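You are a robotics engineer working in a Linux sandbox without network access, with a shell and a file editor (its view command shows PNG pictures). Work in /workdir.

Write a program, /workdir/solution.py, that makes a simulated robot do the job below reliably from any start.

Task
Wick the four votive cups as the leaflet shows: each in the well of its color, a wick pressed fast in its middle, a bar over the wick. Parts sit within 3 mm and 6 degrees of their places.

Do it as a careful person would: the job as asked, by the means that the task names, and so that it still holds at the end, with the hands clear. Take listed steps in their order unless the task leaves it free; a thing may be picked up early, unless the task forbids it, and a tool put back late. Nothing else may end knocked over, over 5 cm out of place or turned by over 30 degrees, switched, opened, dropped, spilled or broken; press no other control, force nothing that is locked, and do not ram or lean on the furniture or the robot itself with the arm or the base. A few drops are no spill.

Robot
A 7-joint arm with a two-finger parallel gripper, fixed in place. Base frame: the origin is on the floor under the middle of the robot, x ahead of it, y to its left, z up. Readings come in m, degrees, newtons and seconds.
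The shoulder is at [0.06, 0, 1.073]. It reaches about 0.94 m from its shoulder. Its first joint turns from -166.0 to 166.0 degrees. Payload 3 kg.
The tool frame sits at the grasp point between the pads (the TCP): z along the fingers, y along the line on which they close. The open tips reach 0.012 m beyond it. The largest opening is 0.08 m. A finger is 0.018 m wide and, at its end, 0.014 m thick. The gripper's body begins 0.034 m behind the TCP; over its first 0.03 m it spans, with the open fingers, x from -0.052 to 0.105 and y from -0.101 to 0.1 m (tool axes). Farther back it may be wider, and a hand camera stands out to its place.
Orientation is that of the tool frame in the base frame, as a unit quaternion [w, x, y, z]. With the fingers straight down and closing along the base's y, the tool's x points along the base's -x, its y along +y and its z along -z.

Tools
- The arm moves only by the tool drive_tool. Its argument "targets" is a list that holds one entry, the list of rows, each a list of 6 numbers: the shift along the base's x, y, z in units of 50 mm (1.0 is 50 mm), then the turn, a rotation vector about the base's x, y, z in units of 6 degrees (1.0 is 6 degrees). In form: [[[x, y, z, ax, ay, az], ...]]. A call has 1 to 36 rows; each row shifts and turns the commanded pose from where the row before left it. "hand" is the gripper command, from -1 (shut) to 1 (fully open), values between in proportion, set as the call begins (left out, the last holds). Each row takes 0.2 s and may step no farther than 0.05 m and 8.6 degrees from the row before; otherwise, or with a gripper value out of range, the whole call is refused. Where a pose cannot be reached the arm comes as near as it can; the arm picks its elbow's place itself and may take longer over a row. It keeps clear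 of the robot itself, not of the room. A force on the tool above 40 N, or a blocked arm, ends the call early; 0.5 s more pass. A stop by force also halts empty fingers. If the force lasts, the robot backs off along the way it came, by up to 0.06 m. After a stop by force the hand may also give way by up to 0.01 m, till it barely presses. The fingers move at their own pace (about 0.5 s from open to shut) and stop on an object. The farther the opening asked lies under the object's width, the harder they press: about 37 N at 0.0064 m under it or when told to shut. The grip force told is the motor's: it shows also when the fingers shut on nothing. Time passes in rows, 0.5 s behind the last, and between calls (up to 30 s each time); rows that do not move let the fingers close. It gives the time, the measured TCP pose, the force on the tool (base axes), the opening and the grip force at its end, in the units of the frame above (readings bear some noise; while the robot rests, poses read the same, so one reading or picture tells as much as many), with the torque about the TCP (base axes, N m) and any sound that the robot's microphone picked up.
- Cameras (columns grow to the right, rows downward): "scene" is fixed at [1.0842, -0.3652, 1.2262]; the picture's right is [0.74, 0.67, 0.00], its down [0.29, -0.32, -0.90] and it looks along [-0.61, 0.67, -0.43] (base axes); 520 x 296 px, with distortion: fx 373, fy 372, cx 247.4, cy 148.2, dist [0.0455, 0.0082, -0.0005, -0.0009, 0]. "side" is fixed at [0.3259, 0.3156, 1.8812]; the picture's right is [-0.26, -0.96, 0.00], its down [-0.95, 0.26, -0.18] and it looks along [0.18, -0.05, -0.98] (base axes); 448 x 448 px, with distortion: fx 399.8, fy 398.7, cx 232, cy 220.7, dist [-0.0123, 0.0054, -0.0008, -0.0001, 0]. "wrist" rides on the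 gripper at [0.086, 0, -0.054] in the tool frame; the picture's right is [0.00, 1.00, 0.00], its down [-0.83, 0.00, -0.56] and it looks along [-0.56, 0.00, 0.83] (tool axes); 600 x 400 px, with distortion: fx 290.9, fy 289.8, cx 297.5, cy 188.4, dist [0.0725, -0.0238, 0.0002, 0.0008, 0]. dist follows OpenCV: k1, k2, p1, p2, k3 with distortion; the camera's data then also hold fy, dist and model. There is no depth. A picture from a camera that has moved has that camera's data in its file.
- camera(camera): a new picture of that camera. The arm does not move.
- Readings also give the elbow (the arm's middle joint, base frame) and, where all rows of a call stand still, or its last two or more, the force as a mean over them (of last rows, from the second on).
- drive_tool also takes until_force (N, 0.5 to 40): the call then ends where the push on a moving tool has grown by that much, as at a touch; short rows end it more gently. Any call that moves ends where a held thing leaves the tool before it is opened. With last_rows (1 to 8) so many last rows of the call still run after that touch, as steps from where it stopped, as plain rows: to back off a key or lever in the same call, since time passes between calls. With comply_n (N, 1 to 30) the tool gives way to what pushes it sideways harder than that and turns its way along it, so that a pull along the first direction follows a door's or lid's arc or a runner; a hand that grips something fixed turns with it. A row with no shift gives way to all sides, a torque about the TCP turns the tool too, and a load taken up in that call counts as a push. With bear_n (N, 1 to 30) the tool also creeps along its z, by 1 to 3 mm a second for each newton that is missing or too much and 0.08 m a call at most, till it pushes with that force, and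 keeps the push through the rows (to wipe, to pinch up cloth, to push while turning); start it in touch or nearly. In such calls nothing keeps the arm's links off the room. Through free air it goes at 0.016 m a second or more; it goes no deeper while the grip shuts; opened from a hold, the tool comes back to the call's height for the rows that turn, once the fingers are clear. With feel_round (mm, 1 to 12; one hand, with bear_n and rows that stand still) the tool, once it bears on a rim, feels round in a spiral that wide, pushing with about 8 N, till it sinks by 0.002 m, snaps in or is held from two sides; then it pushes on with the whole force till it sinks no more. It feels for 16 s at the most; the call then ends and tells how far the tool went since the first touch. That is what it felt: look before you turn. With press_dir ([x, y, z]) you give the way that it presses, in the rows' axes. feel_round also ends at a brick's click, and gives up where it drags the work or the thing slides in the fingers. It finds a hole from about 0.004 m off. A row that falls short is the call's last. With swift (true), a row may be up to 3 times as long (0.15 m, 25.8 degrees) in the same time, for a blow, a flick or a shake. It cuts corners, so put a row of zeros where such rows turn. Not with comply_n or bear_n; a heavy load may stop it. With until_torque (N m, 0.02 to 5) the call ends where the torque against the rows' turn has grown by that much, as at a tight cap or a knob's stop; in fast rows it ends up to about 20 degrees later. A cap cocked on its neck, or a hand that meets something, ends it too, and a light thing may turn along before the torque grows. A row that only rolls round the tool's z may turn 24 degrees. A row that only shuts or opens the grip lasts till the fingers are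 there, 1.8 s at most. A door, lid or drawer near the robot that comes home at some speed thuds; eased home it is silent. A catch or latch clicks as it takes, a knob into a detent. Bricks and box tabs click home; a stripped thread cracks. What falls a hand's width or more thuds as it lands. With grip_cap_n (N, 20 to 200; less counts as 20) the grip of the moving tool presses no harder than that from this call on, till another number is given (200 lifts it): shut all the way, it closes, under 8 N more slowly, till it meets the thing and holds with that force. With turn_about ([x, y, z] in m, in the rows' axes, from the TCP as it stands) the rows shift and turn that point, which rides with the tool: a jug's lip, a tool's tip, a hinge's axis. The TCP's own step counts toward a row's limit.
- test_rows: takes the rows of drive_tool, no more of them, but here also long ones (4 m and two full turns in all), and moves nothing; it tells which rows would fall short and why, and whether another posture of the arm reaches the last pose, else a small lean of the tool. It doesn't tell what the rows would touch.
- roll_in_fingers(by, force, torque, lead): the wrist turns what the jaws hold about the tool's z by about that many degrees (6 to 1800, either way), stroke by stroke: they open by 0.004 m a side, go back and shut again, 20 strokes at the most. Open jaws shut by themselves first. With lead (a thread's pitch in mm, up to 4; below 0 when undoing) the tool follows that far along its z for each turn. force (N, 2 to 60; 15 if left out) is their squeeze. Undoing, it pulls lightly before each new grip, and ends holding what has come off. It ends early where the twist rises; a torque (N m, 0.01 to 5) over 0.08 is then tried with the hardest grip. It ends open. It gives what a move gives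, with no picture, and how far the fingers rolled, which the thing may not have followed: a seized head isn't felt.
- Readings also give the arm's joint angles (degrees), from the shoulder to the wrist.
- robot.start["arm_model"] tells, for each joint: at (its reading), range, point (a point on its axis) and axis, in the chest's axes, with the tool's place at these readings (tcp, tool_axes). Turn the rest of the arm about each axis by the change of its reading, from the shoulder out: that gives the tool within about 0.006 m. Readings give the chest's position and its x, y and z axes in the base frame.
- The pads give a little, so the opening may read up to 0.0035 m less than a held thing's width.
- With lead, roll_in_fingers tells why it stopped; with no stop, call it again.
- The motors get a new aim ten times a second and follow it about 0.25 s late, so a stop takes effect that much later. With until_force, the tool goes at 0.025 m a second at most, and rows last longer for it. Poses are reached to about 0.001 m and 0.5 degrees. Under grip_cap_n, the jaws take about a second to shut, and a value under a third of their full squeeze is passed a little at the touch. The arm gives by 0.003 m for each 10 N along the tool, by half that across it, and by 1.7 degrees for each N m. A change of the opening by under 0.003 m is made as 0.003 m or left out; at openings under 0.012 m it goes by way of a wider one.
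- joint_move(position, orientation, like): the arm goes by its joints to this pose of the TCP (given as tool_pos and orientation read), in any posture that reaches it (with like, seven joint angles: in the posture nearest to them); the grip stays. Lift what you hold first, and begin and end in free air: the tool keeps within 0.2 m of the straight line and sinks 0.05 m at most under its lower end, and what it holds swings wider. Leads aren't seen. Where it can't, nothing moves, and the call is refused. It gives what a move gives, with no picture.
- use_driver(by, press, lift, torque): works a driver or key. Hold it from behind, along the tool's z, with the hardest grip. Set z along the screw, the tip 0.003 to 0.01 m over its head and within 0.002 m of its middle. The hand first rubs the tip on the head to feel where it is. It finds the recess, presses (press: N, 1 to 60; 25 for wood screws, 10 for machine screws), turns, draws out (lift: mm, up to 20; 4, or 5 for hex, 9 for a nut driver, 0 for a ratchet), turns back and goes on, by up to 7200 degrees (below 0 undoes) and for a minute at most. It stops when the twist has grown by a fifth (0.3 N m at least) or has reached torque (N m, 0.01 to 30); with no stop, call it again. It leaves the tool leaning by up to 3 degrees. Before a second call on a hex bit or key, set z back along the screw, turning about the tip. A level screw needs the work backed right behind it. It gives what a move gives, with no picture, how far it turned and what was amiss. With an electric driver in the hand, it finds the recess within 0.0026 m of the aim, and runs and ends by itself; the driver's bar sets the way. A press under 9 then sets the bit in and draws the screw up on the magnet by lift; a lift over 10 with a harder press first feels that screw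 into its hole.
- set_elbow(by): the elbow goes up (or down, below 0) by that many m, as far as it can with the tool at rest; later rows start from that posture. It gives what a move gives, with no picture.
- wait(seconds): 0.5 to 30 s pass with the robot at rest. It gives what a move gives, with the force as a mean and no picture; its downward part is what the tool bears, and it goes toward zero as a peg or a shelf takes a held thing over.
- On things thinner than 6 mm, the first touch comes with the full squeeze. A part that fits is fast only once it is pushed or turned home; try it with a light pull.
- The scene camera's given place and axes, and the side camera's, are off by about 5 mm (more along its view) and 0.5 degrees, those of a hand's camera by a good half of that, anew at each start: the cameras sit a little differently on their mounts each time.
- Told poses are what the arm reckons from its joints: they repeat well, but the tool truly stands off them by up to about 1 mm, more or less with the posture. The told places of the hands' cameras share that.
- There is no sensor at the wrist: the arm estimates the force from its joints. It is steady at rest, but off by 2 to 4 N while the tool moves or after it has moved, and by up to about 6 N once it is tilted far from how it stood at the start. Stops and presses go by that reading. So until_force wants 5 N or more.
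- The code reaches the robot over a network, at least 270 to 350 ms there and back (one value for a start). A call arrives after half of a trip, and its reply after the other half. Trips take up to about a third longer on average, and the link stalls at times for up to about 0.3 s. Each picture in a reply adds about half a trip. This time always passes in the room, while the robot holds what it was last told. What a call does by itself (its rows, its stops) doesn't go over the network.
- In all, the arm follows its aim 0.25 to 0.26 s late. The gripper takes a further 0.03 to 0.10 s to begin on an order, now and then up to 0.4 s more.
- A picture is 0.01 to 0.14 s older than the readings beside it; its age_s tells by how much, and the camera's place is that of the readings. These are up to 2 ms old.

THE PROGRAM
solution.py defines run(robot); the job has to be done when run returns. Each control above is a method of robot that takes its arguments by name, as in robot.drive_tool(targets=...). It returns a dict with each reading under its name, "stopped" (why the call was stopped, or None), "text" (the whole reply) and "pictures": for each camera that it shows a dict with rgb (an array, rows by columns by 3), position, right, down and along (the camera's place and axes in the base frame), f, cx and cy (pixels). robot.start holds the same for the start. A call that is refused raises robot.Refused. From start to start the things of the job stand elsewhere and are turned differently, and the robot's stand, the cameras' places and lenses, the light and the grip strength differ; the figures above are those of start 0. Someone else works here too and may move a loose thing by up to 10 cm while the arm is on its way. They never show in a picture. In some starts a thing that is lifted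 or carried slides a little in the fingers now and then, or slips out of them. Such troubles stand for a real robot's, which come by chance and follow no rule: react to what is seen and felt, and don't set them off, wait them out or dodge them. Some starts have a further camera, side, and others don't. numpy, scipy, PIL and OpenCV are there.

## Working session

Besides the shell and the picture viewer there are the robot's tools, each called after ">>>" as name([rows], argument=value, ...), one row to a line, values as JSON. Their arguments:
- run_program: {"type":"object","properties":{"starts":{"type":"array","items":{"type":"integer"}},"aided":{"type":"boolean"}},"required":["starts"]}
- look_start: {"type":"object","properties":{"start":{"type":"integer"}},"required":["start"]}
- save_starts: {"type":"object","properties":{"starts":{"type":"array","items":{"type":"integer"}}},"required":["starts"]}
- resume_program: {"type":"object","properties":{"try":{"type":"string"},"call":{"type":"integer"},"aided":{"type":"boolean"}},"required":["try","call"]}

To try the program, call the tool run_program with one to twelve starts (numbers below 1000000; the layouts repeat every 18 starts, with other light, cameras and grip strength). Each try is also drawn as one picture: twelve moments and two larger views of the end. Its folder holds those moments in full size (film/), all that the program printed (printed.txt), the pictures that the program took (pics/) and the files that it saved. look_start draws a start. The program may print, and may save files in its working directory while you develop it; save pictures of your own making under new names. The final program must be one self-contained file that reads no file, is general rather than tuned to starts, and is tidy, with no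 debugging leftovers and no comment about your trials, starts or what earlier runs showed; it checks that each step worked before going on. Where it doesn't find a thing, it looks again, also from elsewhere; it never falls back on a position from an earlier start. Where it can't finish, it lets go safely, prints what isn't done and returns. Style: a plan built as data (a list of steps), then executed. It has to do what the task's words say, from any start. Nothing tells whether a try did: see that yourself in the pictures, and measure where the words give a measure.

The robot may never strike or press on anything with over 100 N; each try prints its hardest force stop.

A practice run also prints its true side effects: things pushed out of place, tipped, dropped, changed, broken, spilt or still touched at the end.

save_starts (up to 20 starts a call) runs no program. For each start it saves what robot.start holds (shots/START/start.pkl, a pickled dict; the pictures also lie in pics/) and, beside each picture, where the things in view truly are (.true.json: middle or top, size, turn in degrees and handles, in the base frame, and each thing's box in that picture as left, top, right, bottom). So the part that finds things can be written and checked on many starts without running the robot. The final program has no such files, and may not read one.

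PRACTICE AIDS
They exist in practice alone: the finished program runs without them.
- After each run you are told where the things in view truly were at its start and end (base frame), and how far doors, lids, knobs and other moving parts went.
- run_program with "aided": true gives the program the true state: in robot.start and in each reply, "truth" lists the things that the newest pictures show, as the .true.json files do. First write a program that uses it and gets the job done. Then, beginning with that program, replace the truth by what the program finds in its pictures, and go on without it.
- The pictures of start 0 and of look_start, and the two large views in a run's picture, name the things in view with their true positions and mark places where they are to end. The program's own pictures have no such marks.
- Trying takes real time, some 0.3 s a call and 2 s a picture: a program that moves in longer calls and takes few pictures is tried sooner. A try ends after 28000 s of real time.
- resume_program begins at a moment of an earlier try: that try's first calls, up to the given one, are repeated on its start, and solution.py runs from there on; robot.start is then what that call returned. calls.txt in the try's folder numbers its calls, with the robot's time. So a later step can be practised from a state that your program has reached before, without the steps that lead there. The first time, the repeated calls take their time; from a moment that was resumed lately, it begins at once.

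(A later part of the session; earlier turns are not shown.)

```bash
cd /workdir; sed -n 315,362p src/a_vision.py; sed -n 1,420p src/b_job.py
```

```text
        return score

    def strips(self, tint, length, width):
        """For every place, how clearly a strip of this size outdoes both its sides in the tint, and its yaw."""
        image = self.blur(self.log @ np.float32(tint), max(width / 8, 0.3 * self.pitch))
        pixels = np.stack(np.meshgrid(*map(np.arange, image.shape[::-1])), -1)
        half, yaws, scores = int(length / 2 / self.pitch), np.arange(0, 180, 6), []
        for yaw in yaws:
            aside = (0.8 * width / self.pitch + 1) * unit(yaw + 90)[:2]
            rise = image - np.maximum(sample(image, pixels + aside), sample(image, pixels - aside))
            columns, rows = np.round(np.outer(unit(yaw)[:2], np.arange(-half, half + 1))).astype(int) + half
            kernel = np.zeros((2 * half + 1, 2 * half + 1), np.float32)
            np.add.at(kernel, (rows, columns), 1 / len(rows))
            scores.append(cv2.filter2D(rise / (np.abs(rise) + 0.1) * self.clear, -1, kernel))
        return np.max(scores, 0), yaws[np.argmax(scores, 0)]

    def peaks(self, score, least, spacing, most):
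        size = 2 * int(spacing / self.pitch) + 1
        tops = (score >= cv2.dilate(score, np.ones((size, size), np.uint8))) & (score > least) & self.clear
        found = sorted(zip(*np.nonzero(tops)), key=lambda at: -score[at])[:most]
        return [(self.place(column, row), float(score[row, column])) for row, column in found]


CLOSE_REACHES = (3, 2, 1.5, 1.5, 1.5)


def fit(model, guess, spread, reaches=CLOSE_REACHES):
    """Pull a model onto the pictures' edges; model(values) lists (view, shape, stripe width or 0).

    spread tells how far each value is likely to be off. Gives the values and the share of the outline that fits.
    """
    spread, change = np.array(spread, float), np.zeros(len(guess))
    identity = np.eye(len(guess))
    for reach in reaches:
        found = [view.seek(shape, reach, width) for view, shape, width in model(guess + change * spread)]
        pixels, normal, shift, weight, usable = (np.concatenate(parts) for parts in zip(*found))
        rates = np.zeros((len(pixels), len(guess)))
        for i in np.nonzero(spread)[0]:
            moved = [view.project(shape[0]) for view, shape, _ in model(guess + (change + identity[i] / 1e3) * spread)]
            rates[:, i] = ((np.concatenate(moved) - pixels) * normal).sum(-1) * 1e3
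        step = np.zeros(len(guess))
        for _ in range(6):
            trust = weight / (1 + ((shift - rates @ step) / (0.3 * reach)) ** 2) ** 2
            step = np.linalg.solve(rates.T @ (rates * trust[:, None]) + identity, rates.T @ (trust * shift) - change)
        change += step
    fitting = np.sum(weight * (np.abs(shift - rates @ step) < 0.8))
    return guess + change * spread, float(fitting / max(usable.sum(), 0.3 * len(usable)))



# ------------------------------------------------------------------------------------------------------------- the arm

CRUISE = 0.925
UPPER_ARM, FOREARM, FOREARM_KINK, FULL_STRETCH = 0.3266, 0.3928, 12, 0.712
WRIST_TURN, LEAST_BEND, WRIST_RADIUS = (-105, 195), 2, 0.065


class Setback(Exception):
    """A step went wrong, in a way that another attempt may mend."""


def stance_at(place, heading, tilt=0.0):
    """Where and how the hand stands: x, y, z, the way that its camera side faces away from, its fingers' tilt."""
    return np.array([place[0], place[1], place[2], heading, tilt])


def tool_axes(stance):
    return turn([0, 0, stance[3]]) @ turn([0, -stance[4], 0]) @ np.diag([-1.0, 1, -1])


def backed_off(stance, distance):
    return stance_at(stance[:3] - distance * tool_axes(stance)[:, 2], *stance[3:])


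def raised(stance, z):
    return stance_at([*stance[:2], max(z, stance[2])], *stance[3:])


def azimuth(place):
    return bearing(place[:3] - SHOULDER)


def around(radius, angle, z):
    return level(SHOULDER) + radius * unit(angle) + z * UP


def heading_at(place, heading):
    """The heading, counted the way round that the wrist can turn at this place."""
    return wrap(heading, azimuth(place) + np.mean(WRIST_TURN))


def wrist_of(stance):
    """The middle of the arm's wrist, and that of the forearm's cheek beside it."""
    fingers = tool_axes(stance)[:, 2]
    root = stance[:3] - 0.21 * fingers
    aside = np.cross(root - SHOULDER, fingers)
    aside /= np.linalg.norm(aside)
    return root - 0.088 * np.cross(fingers, aside) + np.outer([0, 0.07], aside)


def reachable(stance):
    """Whether the arm gets there with its elbow up and its wrist bent the usual way."""
    wrist = wrist_of(stance)[0] - SHOULDER
    stretch = np.linalg.norm(wrist)
    if not (0.25 < stretch < FULL_STRETCH and WRIST_TURN[0] <= stance[3] - azimuth(stance) <= WRIST_TURN[1]):
        return False
    at_wrist = np.arccos((stretch ** 2 + FOREARM ** 2 - UPPER_ARM ** 2) / (2 * FOREARM * stretch))
    dip = np.degrees(at_wrist - np.arcsin(wrist[2] / stretch)) + FOREARM_KINK
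    ahead, aside = stance[4] * unit(stance[3] - bearing(wrist))[:2]
    return 90 - dip - ahead + 0.4 * abs(aside) > LEAST_BEND


def sweep(start, goal, step=0.045):
    """Stances from start to goal, swinging round the robot."""
    ends = np.array([[apart(s, SHOULDER), azimuth(s), *s[2:]] for s in (start, goal)])
    change = ends[1] - ends[0]
    length = np.linalg.norm([change[0], np.radians(change[1]) * ends[:, 0].max(), change[2]])
    count = int(max(length / step, np.hypot(*change[3:]) / 7)) + 1
    return [stance_at(around(*values[:3]), *values[3:]) for values in np.linspace(*ends, count + 1)[1:]]


def hand_boxes(opening):
    """Middles and half sizes of boxes that enclose the hand, and its fingers unless the opening is None."""
    boxes = [[(-0.052, -0.101, -0.064), (0.105, 0.101, -0.034)],
             [(-0.06, -0.101, -0.13), (0.11, 0.101, -0.064)],
             [(-0.07, -0.07, -0.27), (0.07, 0.07, -0.13)]]
    for side in () if opening is None else (-1, 1):
        gap = side * opening / 2
        boxes += [[(-0.009, gap, -0.007), (0.009, gap + side * 0.014, 0.012)],
                  [(-0.013, gap, -0.034), (0.013, gap + side * 0.026, -0.007)]]
    boxes = np.array(boxes)
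    return boxes.mean(1), np.abs(boxes[:, 1] - boxes[:, 0]) / 2


def headroom(stance):
    """The gap between the hand's body and the table."""
    upward, (middles, halves) = tool_axes(stance)[2], hand_boxes(None)
    return stance[2] + (middles @ upward - halves @ np.abs(upward)).min() - TABLE


def clearance(stance, opening, points):
    """The least gap that the hand and the wrist leave to the points and to the table."""
    wrist, (middles, halves) = wrist_of(stance), hand_boxes(opening)
    local = (points - stance[:3]) @ tool_axes(stance)
    to_hand = np.linalg.norm(np.maximum(np.abs(local[:, None] - middles) - halves, 0), axis=-1)
    to_wrist = np.r_[np.linalg.norm(points[:, None] - wrist, axis=-1).ravel(), wrist[:, 2] - TABLE]
    return float(min(to_hand.min(initial=1.0), to_wrist.min() - WRIST_RADIUS, headroom(stance)))


def least_height(stance, opening, load, points):
    """How high an upright hand has to be here to pass over the points, with its load given in the tool's frame."""
    middles, halves = hand_boxes(opening)
    lows, highs = np.r_[middles - halves, [load.min(0)]], np.r_[middles + halves, [load.max(0)]]
    local = ((points - stance[:3]) @ tool_axes(stance))[:, None, :2]
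    under = np.all((local > lows[:, :2] - 0.025) & (local < highs[:, :2] + 0.025), axis=-1)
    return (np.where(under, points[:, 2:], PLATE_TOP).max(0) + highs[:, 2]).max() + 0.02


def facing(place, distance, heading, tilt):
    """The stance from which the camera looks straight at the place."""
    back = tool_axes([0, 0, 0, heading, tilt]) @ (CAMERA_PLACE + distance * CAMERA_AXES[:, 2])
    return stance_at(place[:3] - back, heading, tilt)


def alike(a, b):
    return apart(a, b) < 0.11 and abs(a[3] - b[3]) < 20 and abs(a[4] - b[4]) < 9


class Arm:
    def __init__(self, robot):
        self.robot, self.reading = robot, robot.start

    @property
    def place(self):
        return np.array(self.reading["tool_pos"])

    @property
    def axes(self):
        return Rotation.from_quat(np.roll(self.reading["orientation"], -1)).as_matrix()

    @property
    def stance(self):
        heading, fingers = heading_at(self.place, bearing(self.axes[:, 1]) - 90), self.axes[:, 2]
        return stance_at(self.place, heading, np.degrees(np.arctan2(fingers @ unit(heading), -fingers[2])))

    @property
    def opening(self):
        return self.reading["opening"]

    @property
    def push(self):
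        return self.reading["force"][2]

    def drive(self, moves, rest=1, opening=None, **options):
        """Run moves (shift, turn), then rest for some rows. Tells whether all of them ran."""
        rows = []
        for shift, twist in moves:
            count = int(max(np.linalg.norm(shift) / 0.049, np.linalg.norm(twist) / 8.5)) + 1
            rows += [(np.r_[shift / 0.05, twist / 6] / count).tolist()] * count
        rows += [[0.0] * 6] * rest
        if opening is not None:
            options["hand"] = float(opening / 0.04 - 1)
        for first in range(0, len(rows), 36):
            self.reading = self.robot.drive_tool(targets=[rows[first:first + 36]], **options)
            if self.reading["stopped"]:
                return False
        return True

    def follow(self, stances, opening=None):
        """Go through the stances in free air. Tells whether the last one was reached."""
        places = [self.place] + [stance[:3] for stance in stances]
        axes = [self.axes] + [tool_axes(stance) for stance in stances]
        twists = [Rotation.from_matrix(b @ a.T).as_rotvec(degrees=True) for a, b in zip(axes, axes[1:])]
        self.drive(zip(np.diff(places, axis=0), twists), opening=opening)
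        askew = np.degrees(Rotation.from_matrix(axes[-1] @ self.axes.T).magnitude())
        return np.linalg.norm(places[-1] - self.place) < 0.004 and askew < 2

    def shift(self, by, step=0.01, **options):
        count = int(np.linalg.norm(by) / step) + 1
        return self.drive([(by / count, np.zeros(3))] * count, **options)

    def ease(self, by):
        """Shift slowly and stop at a touch. Tells whether the way was free."""
        return self.shift(by, 0.003, until_force=6)

    def rise(self, z):
        if self.place[2] < z - 0.002:
            self.shift((z - self.place[2]) * UP, 0.02)

    def grip(self, opening, force=200):
        self.drive([], rest=3 if force == 200 else 7, opening=opening, grip_cap_n=force)

    def feel_in(self, force, radius):
        self.drive([], rest=2, bear_n=force, feel_round=radius)

    @property
    def contorted(self):
        joints = self.reading["joint angles"]
        return abs(joints[2]) > 70 or abs(joints[4]) > 120

    def regroup(self):
        """Go up and, if the joints find a way, into the plain posture."""
        self.rise(1.0)
        for radius, z, swing in ((0.5, 1.05, 0), (0.45, 1.15, 0), (0.55, 1.1, -15), (0.55, 1.1, 15), (0.4, 1.05, -30)):
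            angle = float(np.clip(azimuth(self.place), -120, 120)) + swing
            stance = stance_at(around(radius, angle, z), angle)
            orientation = np.roll(Rotation.from_matrix(tool_axes(stance)).as_quat(), 1)
            with contextlib.suppress(self.robot.Refused):
                self.reading = self.robot.joint_move(position=stance[:3].tolist(), orientation=orientation.tolist(),
                                                     like=[angle, 0, 0, 120, 0, 60, 0])
                return

    def picture(self):
        return self.robot.camera(camera="wrist")["pictures"]["wrist"]


# ------------------------------------------------------------------------------------------------------ taking a thing

GRIP_HEIGHT = {"cup": -0.012, "wick": 0.067, "bar": 0.0055}
LOOK_DISTANCE, LAST_LOOK_DISTANCE = 0.1, 0.035
LEAST_GAP, EASY_GAP = 0.004, 0.014
# Where the fingers may hold a fallen part, and how far short of its next rest it may be let go.
HOLDS = {"cup": [(0, 0.003, -0.016)], "wick": [(0, 0, 0.045), (0, 0, 0.058)],
         "bar": [(0, 0.008, -0.001), (0, 0.013, -0.001)], "upturned bar": [(0, 0.004, -0.016)]}
MOST_SHORT = {"cup": 24, "wick": 16, "bar": 24}
JAWS = {"cup": (0.076, 2 * CUP_RADIUS), "wick": (0.026, WICK_WIDTH), "bar": (0.08, BAR_LENGTH)}


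@dataclass
class Grip:
    """A way to take a part, at the point hold of its own frame.

    An apt grip gets the job on: an upright part can be placed with it, a fallen one be righted by tipping the hand.
    With any other grip the part is first set down where it lies handier. A skew grip turns a bar as it closes.
    """
    turned: float
    tilt: float
    hold: tuple
    opening: float
    width: float
    cost: float
    apt: bool = False
    tipping: float = 0
    skew: float = 0
    above: float = 0

    def stance(self, part):
        place = carry(self.hold, part.pose) + self.above * UP
        fingertips = np.abs(unit(self.tilt)) @ [0.012, 0.009, 0]
        place[2] = max(place[2], part.floor + fingertips + 0.0012)
        return stance_at(place, heading_at(place, part.pose[3] + self.turned + self.skew), self.tilt)

    def release(self, part, spot, yaw):
        """The stance in which the part touches the table at the spot, and the part as it then comes to rest."""
        tipped = Part(part.kind, resting(part.kind, spot, TABLE, yaw, part.pose[4] - abs(self.tipping), part.pose[5]))
        lean = min(RESTING_LEANS[part.kind], key=lambda lean: abs(lean - tipped.pose[4]))
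        place = carry((self.stance(part)[:3] - part.pose[:3]) @ axes_of(part.pose), tipped.pose)
        return (stance_at(place, heading_at(place, yaw + self.turned), self.tilt + self.tipping),
                Part(part.kind, resting(part.kind, spot, TABLE, yaw, lean), 0.9, part.colour, doubtful=not part.standing))


def upright_grips(kind):
    height = GRIP_HEIGHT[kind]
    if kind == "bar":
        tilts = (0, -10, 10, -20, 18, -25, 24, -30, -38, -44)
        grips = [Grip(side, tilt, (along, 0, height), 0.034 + 1.2e-5 * skew ** 2, BAR_WIDTH,
                      abs(tilt) + 1.5 * abs(skew) + 800 * abs(along), not (skew or tilt or along), skew=skew)
                 for side in (0, 180) for skew in (0, -10, 10, -20, 20, -30, 30, -40, 40, -50, 50) for tilt in tilts
                 for along in (0, -0.012, 0.012, -0.024, 0.024)]
        return grips + [Grip(side, tilt, (0, 0, height), *JAWS[kind], 45 + abs(tilt))
                        for side in (90, 270) for tilt in tilts]
    tilts = (0, 10, -10, 20, -20, 30, -30) + (38, -38, 45, -45) * (kind == "wick")
    return [Grip(turned, tilt, (0, 0, height), *JAWS[kind], abs(tilt), tilt == 0)
            for turned in range(0, 360, 15) for tilt in tilts]


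def righting_grips(kind, lean):
    """Grips that close along the axis about which the part has fallen over."""
    part, grips = Part(kind, resting(kind, UP, TABLE, 0, lean)), []
    holds, needed = (HOLDS["upturned bar"], 90) if lean == 180 else (HOLDS[kind], lean)
    for (turned, way), tilt, hold in itertools.product(((90, -1), (270, 1)), range(-48, 31, 6), holds):
        for short in range(0, min(MOST_SHORT[kind] + 1, needed), 4):
            grip = Grip(turned, tilt, hold, *JAWS[kind], 0, True, way * (needed - short))
            drop = max(LEAST_GAP + 0.001 - headroom(grip.release(part, UP, 0)[0]), 0)
            grip.cost = 2 * short + 4000 * drop + 0.2 * abs(tilt + grip.tipping)
            if drop < 0.012:
                grips.append(grip)
    return grips


def moving_grips(kind):
    """Grips that only get a fallen part away from where it lies."""
    tilts, aboves = (0, 15, -15, 30, -30, 42, -42), (0, 0.004, 0.008)
    if kind == "bar":
        ways = [(turned, skew, (along, 0, MIDDLE[kind]), 0.04, BAR_WIDTH)
                for turned in (0, 180) for skew in (0, -20, 20) for along in (0, -0.012, 0.012, -0.024, 0.024)]
    else:
        ways = [(turned, skew, (0, 0, along), *JAWS[kind]) for turned in (90, 270) for skew in (0, -20, 20, -40, 40)
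                for along in {"cup": (-0.016, -0.026), "wick": (0.045, 0.03, 0.058, 0.068)}[kind]]
    return [Grip(turned, tilt, hold, opening, width, 150 + abs(tilt) + abs(skew) + 3000 * above, skew=skew, above=above)
            for (turned, skew, hold, opening, width), tilt, above in itertools.product(ways, tilts, aboves)]


@functools.cache
def grips_for(kind, lean, pitched):
    if pitched:
        return moving_grips(kind)
    return righting_grips(kind, lean) + moving_grips(kind) if lean else upright_grips(kind)


def way_gap(stance, opening, part, obstacles):
    """The hand's least gap to other things while it comes to this stance at the part, or leaves it."""
    way = [backed_off(stance, distance) for distance in (0, 0.03, 0.06, LOOK_DISTANCE)] + [raised(stance, stance[2] + 0.03)]
    if not all(map(reachable, way)) or clearance(stance, None, part.surface()) < LEAST_GAP:
        return 0.0
    near = obstacles[np.linalg.norm(obstacles - stance[:3], axis=1) < 0.42]
    return min(clearance(step, opening, near) for step in way)


def best_grip(part, obstacles, shunned=(), apt_only=False):
    """The handiest grip that keeps clear of the obstacles and is unlike the shunned stances, and its cost."""
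    def effort(grip):
        heading = heading_at(part.pose, part.pose[3] + grip.turned + grip.skew)
        return grip.cost + 30 * (not grip.apt) + abs(heading - azimuth(part.pose)) / 30

    best = (None, np.inf)
    grips = [grip for grip in grips_for(part.kind, part.lean, part.pitched) if grip.apt or not apt_only]
    for grip in sorted(grips, key=effort):
        if effort(grip) >= best[1]:
            break
        stance = grip.stance(part)
        gap = way_gap(stance, grip.opening, part, obstacles)
        cost = effort(grip) + 6000 * max(EASY_GAP - gap, 0) + 200 * max(0.03 - gap, 0)
        cost += 200 * sum(alike(stance, other) for other in shunned)
        if gap >= LEAST_GAP and cost < best[1]:
            best = grip, cost
    return best


# ------------------------------------------------------------------------------------------------------------- the job

STANDING = {"cup": [0.003, 0.003, 0.0005, 0, 0.3, 0.3],
            "wick": [0.003, 0.003, 0.0003, 0, 0.5, 0.5],
            "bar": [0.003, 0.003, 0.0003, 3, 0, 0],
            "plate": [0.003, 0.003, 0.0003, 1, 0, 0]}
FREE = [0.003, 0.003, 0.003, 3, 2, 2]
SEATED = {"cup": [0.003, 0.003, 0.001, 0, 1, 1], "bar": [0.003, 0.003, 0.001, 3, 1, 1]}
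HELD = {"cup": ("held cup", [0.003, 0.003, 0.003, 0, 2, 2], (0.003, 0.001, 0.007), (0,)),
        "wick": ("wick", [0.0007, 0.001, 0.005, 0, 0.5, 0.5], (0.001, 0.001, 0.012), (0,)),
        "bar": ("bar", FREE, (0.004, 0.001, 0.005), (0, -2.5, 2.5))}
GOOD_FIT = 0.4
RELEASE = {"cup": 0.066, "wick": 0.016, "bar": 0.023}
WICK_TIP = IN_PLACE["wick"] + WICK_HEIGHT
PRESS_FORCES = (1.2, 1.2, 2, 1.2, 2, 1.2, 3, 1.2, 2, 5)


def twin_of(seen, parts):
    return next((part for part in parts if part.kind == seen.kind and apart(part.middle, seen.middle) < 0.014), None)


class Job:
    def __init__(self, robot):
        self.arm = Arm(robot)
        self.mount = np.zeros(6)
        self.plate = self.leaflet = None
        self.slots, self.loose, self.table_marks = {}, [], None
        self.placed, self.pressed = {colour: {} for colour in COLOURS}, set()
        self.held = self.held_grip = None
        self.mishap, self.dismissed, self.shunned = None, [], []

    # Knowing where things are

    def look(self):
        return View(self.arm.picture(), self.mount, self.arm.opening)

    def look_from(self, stance):
        self.travel(stance)
        return self.look()

    def fixtures(self):
        """The plate, the leaflet and whatever is in place on the plate."""
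        return [part for part in (self.plate, self.leaflet) if part] + \
               [part for parts in self.placed.values() for part in parts.values()]

    def obstacles(self, but=None):
        """Points on all known things but this part and what it rests on."""
        points = np.concatenate([part.surface() for part in self.fixtures() + self.loose
                                 if but is None or part is self.plate or apart(part.middle, but.middle) > 0.01])
        return points if but is None else points[points[:, 2] > but.floor + 0.001]

    def on_plate(self, place, margin=0.0):
        local = (place - self.plate.pose[:3]) @ axes_of(self.plate.pose)
        return bool(np.all(np.abs(local[:2]) < np.array([PLATE_LENGTH, PLATE_WIDTH]) / 2 + margin))

    def well(self, colour):
        return carry([self.slots[colour], WELL_ASIDE, 0], self.plate.pose)

    def still_loose(self, kind, colour=None):
        """How many parts of this kind should lie about."""
        unplaced = sum(kind not in self.placed[name] for name in ([colour] if colour else COLOURS))
        return unplaced - bool(self.held and (self.held.kind, self.held.colour) == (kind, colour))

    def known(self, kind, colour=None):
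        return [part for part in self.loose if (part.kind, part.colour) == (kind, colour)]

    def missing(self):
        wanted = [("cup", colour) for colour in COLOURS] + [("wick", None), ("bar", None)]
        return [key for key in wanted
                if sum(not part.misses and part.score > 0.75 for part in self.known(*key)) < self.still_loose(*key)]

    def take_stock(self, view):
        """Bring the list of parts that stand on the table up to date with what the view shows."""
        standing = [part for part in self.loose if part.standing]
        view = view.without(*[part.surface() for part in self.loose if not part.standing])
        off_plate = view.without(*[part.surface() for part in self.fixtures()])
        cups = [cup for cup in find_cups(view) if not self.on_plate(cup.middle, 0.02)]
        on_wood = off_plate.without(*[cup.surface() for cup in cups])
        sightings = cups + [part for part in find_wicks(view) + find_bars(view) if on_wood.shows(part.pose[:3])[0]]
        for part in standing:
            part.misses += bool((off_plate if part.kind == "cup" else on_wood).shows(part.surface()).all())
        for seen in sightings:
            seen.seen_from = float(np.linalg.norm(seen.pose[:3] - view.place))
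            seen.doubtful, twin = self.mishap is not None, twin_of(seen, self.loose)
            if not twin and not twin_of(seen, self.dismissed):
                self.loose.append(seen)
            elif twin in standing:
                if seen.seen_from < twin.seen_from or apart(twin.pose, seen.pose) > 0.005:
                    seen.pose[3] = wrap(seen.pose[3], twin.pose[3], 180)
```

```bash
cd /workdir; sed -n 420,720p src/b_job.py
```

```text
                    seen.pose[3] = wrap(seen.pose[3], twin.pose[3], 180)
                    twin.pose, twin.seen_from = seen.pose, seen.seen_from
                if seen.score > twin.score:
                    twin.score, twin.colour = seen.score, seen.colour
                twin.misses = 0
        for key in {(part.kind, part.colour) for part in self.loose}:
            surplus = sorted(self.known(*key), key=lambda part: (part.misses, -part.score))[self.still_loose(*key):]
            self.loose = [part for part in self.loose if not (part in surplus and part.misses)]

    def close_stances(self, place, distance):
        """Three stances round a place, from which it is seen at about that distance."""
        obstacles = self.obstacles()
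        for more, tilt, twist in itertools.product((0, 0.04, 0.09), (-22, -10, 0, 15), (0, -45, 45, -90, 90)):
            middle = facing(place, distance + more, azimuth(place) + twist, tilt)
            stances = [middle + np.r_[0.05 * unit(middle[3] + side), 0, 0] for side in (0, 120, 240)]
            if all(reachable(stance) and clearance(stance, 0.08, obstacles) > 0.025 for stance in stances):
                return stances
        return []

    def examine(self, part):
        """Look closely from three sides at a doubtful part. Note how it truly rests, or else dismiss it."""
        views = [self.look_from(stance) for stance in self.close_stances(part.middle, 0.24)]
        self.loose = [other for other in self.loose if other is not part]
        if views:
            strips = [seen for seen in find_strips(views[0], part.kind, part.colour) if apart(seen.middle, part.middle) < 0.03]
            floors = (TABLE, PLATE_TOP, SEATED_RIM)[:1 + self.on_plate(part.middle, 0.04) + self.on_plate(part.middle)]
            pose, quality = recognise(part.kind, views, [part] + strips[:1], floors)
            seen = Part(part.kind, pose, 0.9, part.colour)
            if quality > 0.55 and not twin_of(seen, self.fixtures()):
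                self.loose = [other for other in self.loose if not twin_of(seen, [other])] + [seen]
                return
        self.dismissed.append(part)

    def clear_doubts(self, key):
        for part in self.known(*key):
            if part.doubtful and part.score > 0.75 and part in self.loose:
                self.examine(part)

    def look_for_fallen(self, view, key, near):
        """Examine the likeliest places in the view at which such a part may have come to lie."""
        def promise(seen):
            return seen.score - apart(seen.middle, near) / (1.5 if seen.kind == "cup" else 0.6)

        sure = [part for part in self.fixtures() + self.loose if part.score > 0.75 and not part.misses]
        view = view.without(*[part.surface() for part in sure if part is not self.plate])
        strips = [seen for seen in find_strips(view, *key) if promise(seen) > 0.15 and not twin_of(seen, self.dismissed)]
        for seen in sorted(strips, key=promise, reverse=True)[:3]:
            if key in self.missing():
                self.examine(seen)

    def search(self, keys, near):
        """Look from more and more places, beginning near there, till none of these parts is missing."""
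        angles = azimuth(self.plate.pose) + np.arange(-60, 61, 15)
        stances = [stance_at(around(radius, angle, z), angle, tilt) for angle in angles[np.abs(angles) < 135]
                   for radius, z, tilt in ((0.52, 1.05, -22), (0.64, 1.0, -8))]
        stances = [stance for stance in stances if clearance(stance, 0.08, self.leaflet.surface()) > 0.04]
        stances.sort(key=lambda stance: apart(stance, near))
        if self.mishap is not None:
            stances = self.close_stances(pose_at(near, TABLE), 0.3)[:2] + stances
        for stance in stances:
            if not set(keys).intersection(self.missing()):
                return
            view = self.look_from(stance)
            self.take_stock(view)
            for key in keys if self.mishap is not None else ():
                self.clear_doubts(key)
                if key in self.missing():
                    self.look_for_fallen(view, key, near)
        self.mishap, self.dismissed = near if self.mishap is None else self.mishap, []

    def track_plate(self, view):
        """Measure the plate anew in this view, and move what stands on it along. Tells whether it was there."""
        view = view.without(*[part.surface() for parts in self.placed.values() for part in parts.values()])
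        pose, quality = measure("plate", view, self.plate.pose, STANDING["plate"])
        if quality > 0.6:
            self.move_plate(pose)
        return quality > 0.6

    def move_plate(self, pose):
        for parts in self.placed.values():
            for part in parts.values():
                part.pose[:2] = carry((part.pose[:3] - self.plate.pose[:3]) @ axes_of(self.plate.pose), pose)[:2]
                part.pose[3] += wrap(pose[3] - self.plate.pose[3])
        self.plate.pose = pose

    def find_plate_again(self):
        middle = azimuth(self.plate.pose)
        for angle in middle + np.array([0, -15, 15, -30, 30]):
            view = self.look_from(stance_at(around(0.56, angle, 1.06), angle, -22))
            pose, score = find_plate(view)
            if score > 0.3:
                self.move_plate(measure("plate", view, pose, STANDING["plate"])[0])
                return
        raise Setback("the plate is not to be seen")

    # Getting about

    def route(self, goal):
        """Stances that lead to the goal: up, across by a way that clears the leaflet, and down."""
        start, step = self.arm.stance, 0.022 if self.held else 0.045
        ends = raised(start, CRUISE), raised(goal, CRUISE)
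        for radius in (None, 0.68, 0.62, 0.54, 0.46):
            inner = [stance_at(around(min(radius, apart(end, SHOULDER)), azimuth(end), end[2]), end[3])
                     for end in ends if radius]
            way = [ends[0], *inner, ends[1]]
            across = np.array([ends[0]] + [stance for a, b in zip(way, way[1:]) for stance in sweep(a, b, step)])
            if self.ready():
                across[:, 2] = self.carrying_heights(across, start[2], goal[2])
            gaps = [clearance(stance, 0.08, self.leaflet.surface()) if self.leaflet else 1 for stance in across]
            if min(gaps) > min(0.035, gaps[0] - 0.002, gaps[-1] - 0.002) and all(map(reachable, across[2:-1])):
                break
        return sweep(start, across[0], 0.65 * step) + list(across[1:]) + sweep(across[-1], goal, 0.55 * step)

    def carrying_heights(self, way, first, last):
        """Heights along the way at which the held part just clears all things, so that it could not fall far."""
        load = (carry(SURFACES[self.held.kind], self.held_pose()) - self.arm.place) @ self.arm.axes
        obstacles = self.obstacles()
        needed = np.clip([least_height(stance, self.arm.opening, load, obstacles) for stance in way], min(first, last), CRUISE)
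        needed[[0, -1]] = np.maximum(needed[[0, -1]], [first, last])
        steps = np.arange(len(way))
        return (needed - 0.015 * np.maximum(np.abs(steps - steps[:, None]) - 1, 0)).max(1)

    def travel(self, goal, opening=None):
        if self.arm.contorted and not self.held:
            self.arm.regroup()
        for _ in range(2):
            arrived = self.arm.follow(self.route(goal), opening)
            self.check_hold()
            if arrived:
                return
            self.arm.regroup()
        self.shunned.append(goal)
        raise Setback("the arm does not get where it should")

    def ready(self):
        """Whether a part is held in such a way that it can be placed."""
        return bool(self.held and self.held_grip.apt and not self.held_grip.tipping)

    def check_hold(self):
        """Give up a part that has slipped out; over a well, it is taken to have fallen into it."""
        if self.held and self.arm.opening < self.held_grip.width / 4:
            kind = self.held.kind
            self.mishap, self.dismissed = self.arm.place, []
            for colour in COLOURS:
                if self.held and kind not in self.placed[colour] and apart(self.well(colour), self.arm.place) < 0.008:
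                    self.let_go(colour)
            self.held = None
            raise Setback(f"the {kind} slipped out of the fingers")

    def held_pose(self):
        """Where the held part is if it has not slid."""
        stance = self.arm.stance
        yaw = stance[3] if self.held.kind == "bar" else 0
        return pose_at(stance, stance[2] - GRIP_HEIGHT[self.held.kind], yaw)

    def hidden(self):
        """The body that blocks the camera's sight, if one is held."""
        return [carry(SURFACES[self.held.kind] * 1.15, self.held_pose())] if self.held else []

    # Fetching a part

    def choose(self, kind, colour):
        self.clear_doubts((kind, colour))
        if (kind, colour) in self.missing():
            places = [part.pose for part in self.known(kind, colour) if part.misses] + [self.mishap, self.arm.place]
            self.search([(kind, colour)], next(place for place in places if place is not None))
        options = [(part, *best_grip(part, self.obstacles(part), self.shunned)) for part in self.known(kind, colour)]
        options = [option for option in options if option[1]]
        if not options:
            raise Setback(f"there is no {kind} that the hand can get at")
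        return min(options, key=lambda option: option[2] + 200 * (option[0].misses + max(0.8 - option[0].score, 0)))[:2]

    def confirm(self, part, view):
        """Measure a loose part closely. Tells whether it is still where it was."""
        in_front = [other.surface() for other in self.fixtures() + self.loose if other is not part
                    and other.kind == "cup" and apart(other.pose, view.place) < apart(part.pose, view.place) - 0.01]
        pose, quality = measure(part.kind, view.without(*in_front), part.pose, FALLEN if part.lean else STANDING[part.kind])
        if quality > GOOD_FIT:
            part.pose[[0, 1, 3]], part.seen_from = pose[[0, 1, 3]], float(np.linalg.norm(pose[:3] - view.place))
        return quality > GOOD_FIT

    def approach(self, part, grip):
        """Bring the open fingers round the part, looking on the way. Tells whether it is between them."""
        self.travel(backed_off(grip.stance(part), LOOK_DISTANCE), grip.opening)
        view = self.look()
        self.take_stock(view)
        if part not in self.loose:
            return False
        if not self.confirm(part, view):
            part.misses, part.doubtful = part.misses + 1, self.mishap is not None
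            if part.misses > 3:
                self.loose.remove(part)
            return False
        part.misses, part.score = 0, max(part.score, 0.8)
        if part.doubtful or way_gap(grip.stance(part), grip.opening, part, self.obstacles(part)) < LEAST_GAP:
            return False
        free = self.arm.follow(sweep(self.arm.stance, backed_off(grip.stance(part), LAST_LOOK_DISTANCE), 0.015))
        if free and self.confirm(part, self.look()):
            self.arm.shift(level(backed_off(grip.stance(part), LAST_LOOK_DISTANCE)[:3] - self.arm.place))
            free = self.arm.ease(grip.stance(part)[:3] - self.arm.place)
            if free and self.confirm(part, self.look()) and apart(grip.stance(part), self.arm.place) < 0.0025:
                return True
        if not free:
            self.shunned.append(grip.stance(part))
        part.doubtful = not part.standing
        self.back_away(grip.stance(part))
        return False

    def back_away(self, stance):
        fingers = tool_axes(stance)[:, 2]
        self.arm.shift(((stance[:3] - self.arm.place) @ fingers - LOOK_DISTANCE) * fingers, 0.015)

    def pick_up(self, part, grip):
        """Close on the part and lift it. Tells whether it is held."""
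        self.arm.grip(0)
        if not grip.width / 4 < self.arm.opening < grip.width + 0.003:
            self.arm.grip(grip.opening)
            self.back_away(grip.stance(part))
            return False
        self.loose.remove(part)
        self.held, self.held_grip = part, grip
        self.arm.shift(0.02 * UP, 0.007, rest=0)
        self.check_hold()
        return True

    def free_spot(self):
        """The stance that sets the held part down where it is easy to take again, and the part as it rests there."""
        part, grip, obstacles = self.held, self.held_grip, self.obstacles()
        table = Delaunay(np.r_[self.table_marks, self.plate.surface()][:, :2])
        spots = np.array([around(radius, angle, 0) for radius in np.arange(0.45, 0.73, 0.03) for angle in range(-30, 131, 3)])
        spots = [spot for spot in spots[table.find_simplex(spots[:, :2]) >= 0]
                 if np.linalg.norm(obstacles[:, :2] - spot[:2], axis=1).min() > 0.06]
        efforts = [apart(spot, part.pose) + 3 * min(apart(spot, mark) for mark in self.table_marks) for spot in spots]
        choices = sorted(itertools.product(range(len(spots)), range(-150, 181, 30)),
                         key=lambda choice: efforts[choice[0]] + abs(choice[1]) / 300)
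        for margin, (number, twist) in itertools.product((0.03, EASY_GAP), choices):
            spot = spots[number]
            stance, laid = grip.release(part, spot, part.pose[3] + azimuth(spot) - azimuth(part.pose) + twist)
            stance[2] += max(LEAST_GAP + 0.001 - headroom(stance), 0)
            unhindered = min(margin, clearance(stance, None, laid.surface()) - 0.001)
            if way_gap(stance, grip.opening, laid, obstacles) >= max(unhindered, LEAST_GAP) \
                    and not any(alike(stance, other) for other in self.shunned) \
                    and best_grip(laid, obstacles, apt_only=True)[1] < (90 if laid.lean else 6):
                return stance, laid
        return grip.stance(part), part

    def set_down(self):
        """Put the held part on a free place of the table, or else back where it was, and leave it there."""
        stance, laid = self.free_spot()
        self.travel(raised(stance, stance[2] + 0.02))
        self.arm.ease(stance[:3] + 0.001 * UP - self.arm.place)
        self.held = None
        self.arm.grip(self.held_grip.opening)
        self.back_away(stance)
        self.loose.append(laid)

    def fetch(self, kind, colour=None):
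        """End up holding such a part, ready to be placed."""
        for _ in range(12):
            if self.ready() and (self.held.kind, self.held.colour) == (kind, colour):
                return
            if self.held:
                self.set_down()
            part, grip = self.choose(kind, colour)
            if self.approach(part, grip):
                self.pick_up(part, grip)
        raise Setback(f"no {kind} could be picked up")

    # Working over a well

    def station(self, colour, z):
        """The hand's stance over a well, with its fingers closing along the plate."""
        well = self.well(colour)
        stances = [stance_at([*well[:2], 0.815], heading_at(well, self.plate.pose[3] + side)) for side in (-90, 90)]
        best = min(stances, key=lambda stance: abs(stance[3] - azimuth(well)) + 1000 * (not reachable(stance))
                   + 10000 * max(0.025 - clearance(stance, 0.03, self.leaflet.surface()), 0))
        return raised(best, z)

    def bring(self, colour, z):
        """Carry the held part to its well from beside the plate, not over the other cups."""
        across = unit(self.plate.pose[3] + 90)
        side = np.sign((self.arm.place - self.plate.pose[:3]) @ across)
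        beside = self.station(colour, z) + np.r_[(0.1 * side - WELL_ASIDE) * across, 0, 0]
        if apart(self.arm.place, self.well(colour)) > 0.12 and reachable(beside) \
                and clearance(beside, 0.03, self.leaflet.surface()) > 0.035:
            self.travel(beside)
        self.hover(colour, z)

    def hover(self, colour, z):
        """Go over a well and make sure of the plate; gives the view from there."""
        for _ in range(3):
            view = self.look_from(self.station(colour, z))
            if not self.track_plate(view.without(*self.hidden())):
                self.find_plate_again()
            elif apart(self.well(colour), self.arm.place) < 0.004:
                return view
        raise Setback("the plate does not stay put")

    def measure_held(self, view):
        """Where the held part truly is; it may have slid or swung in the fingers."""
        kind, spread, search, leans = HELD[self.held.kind]
```

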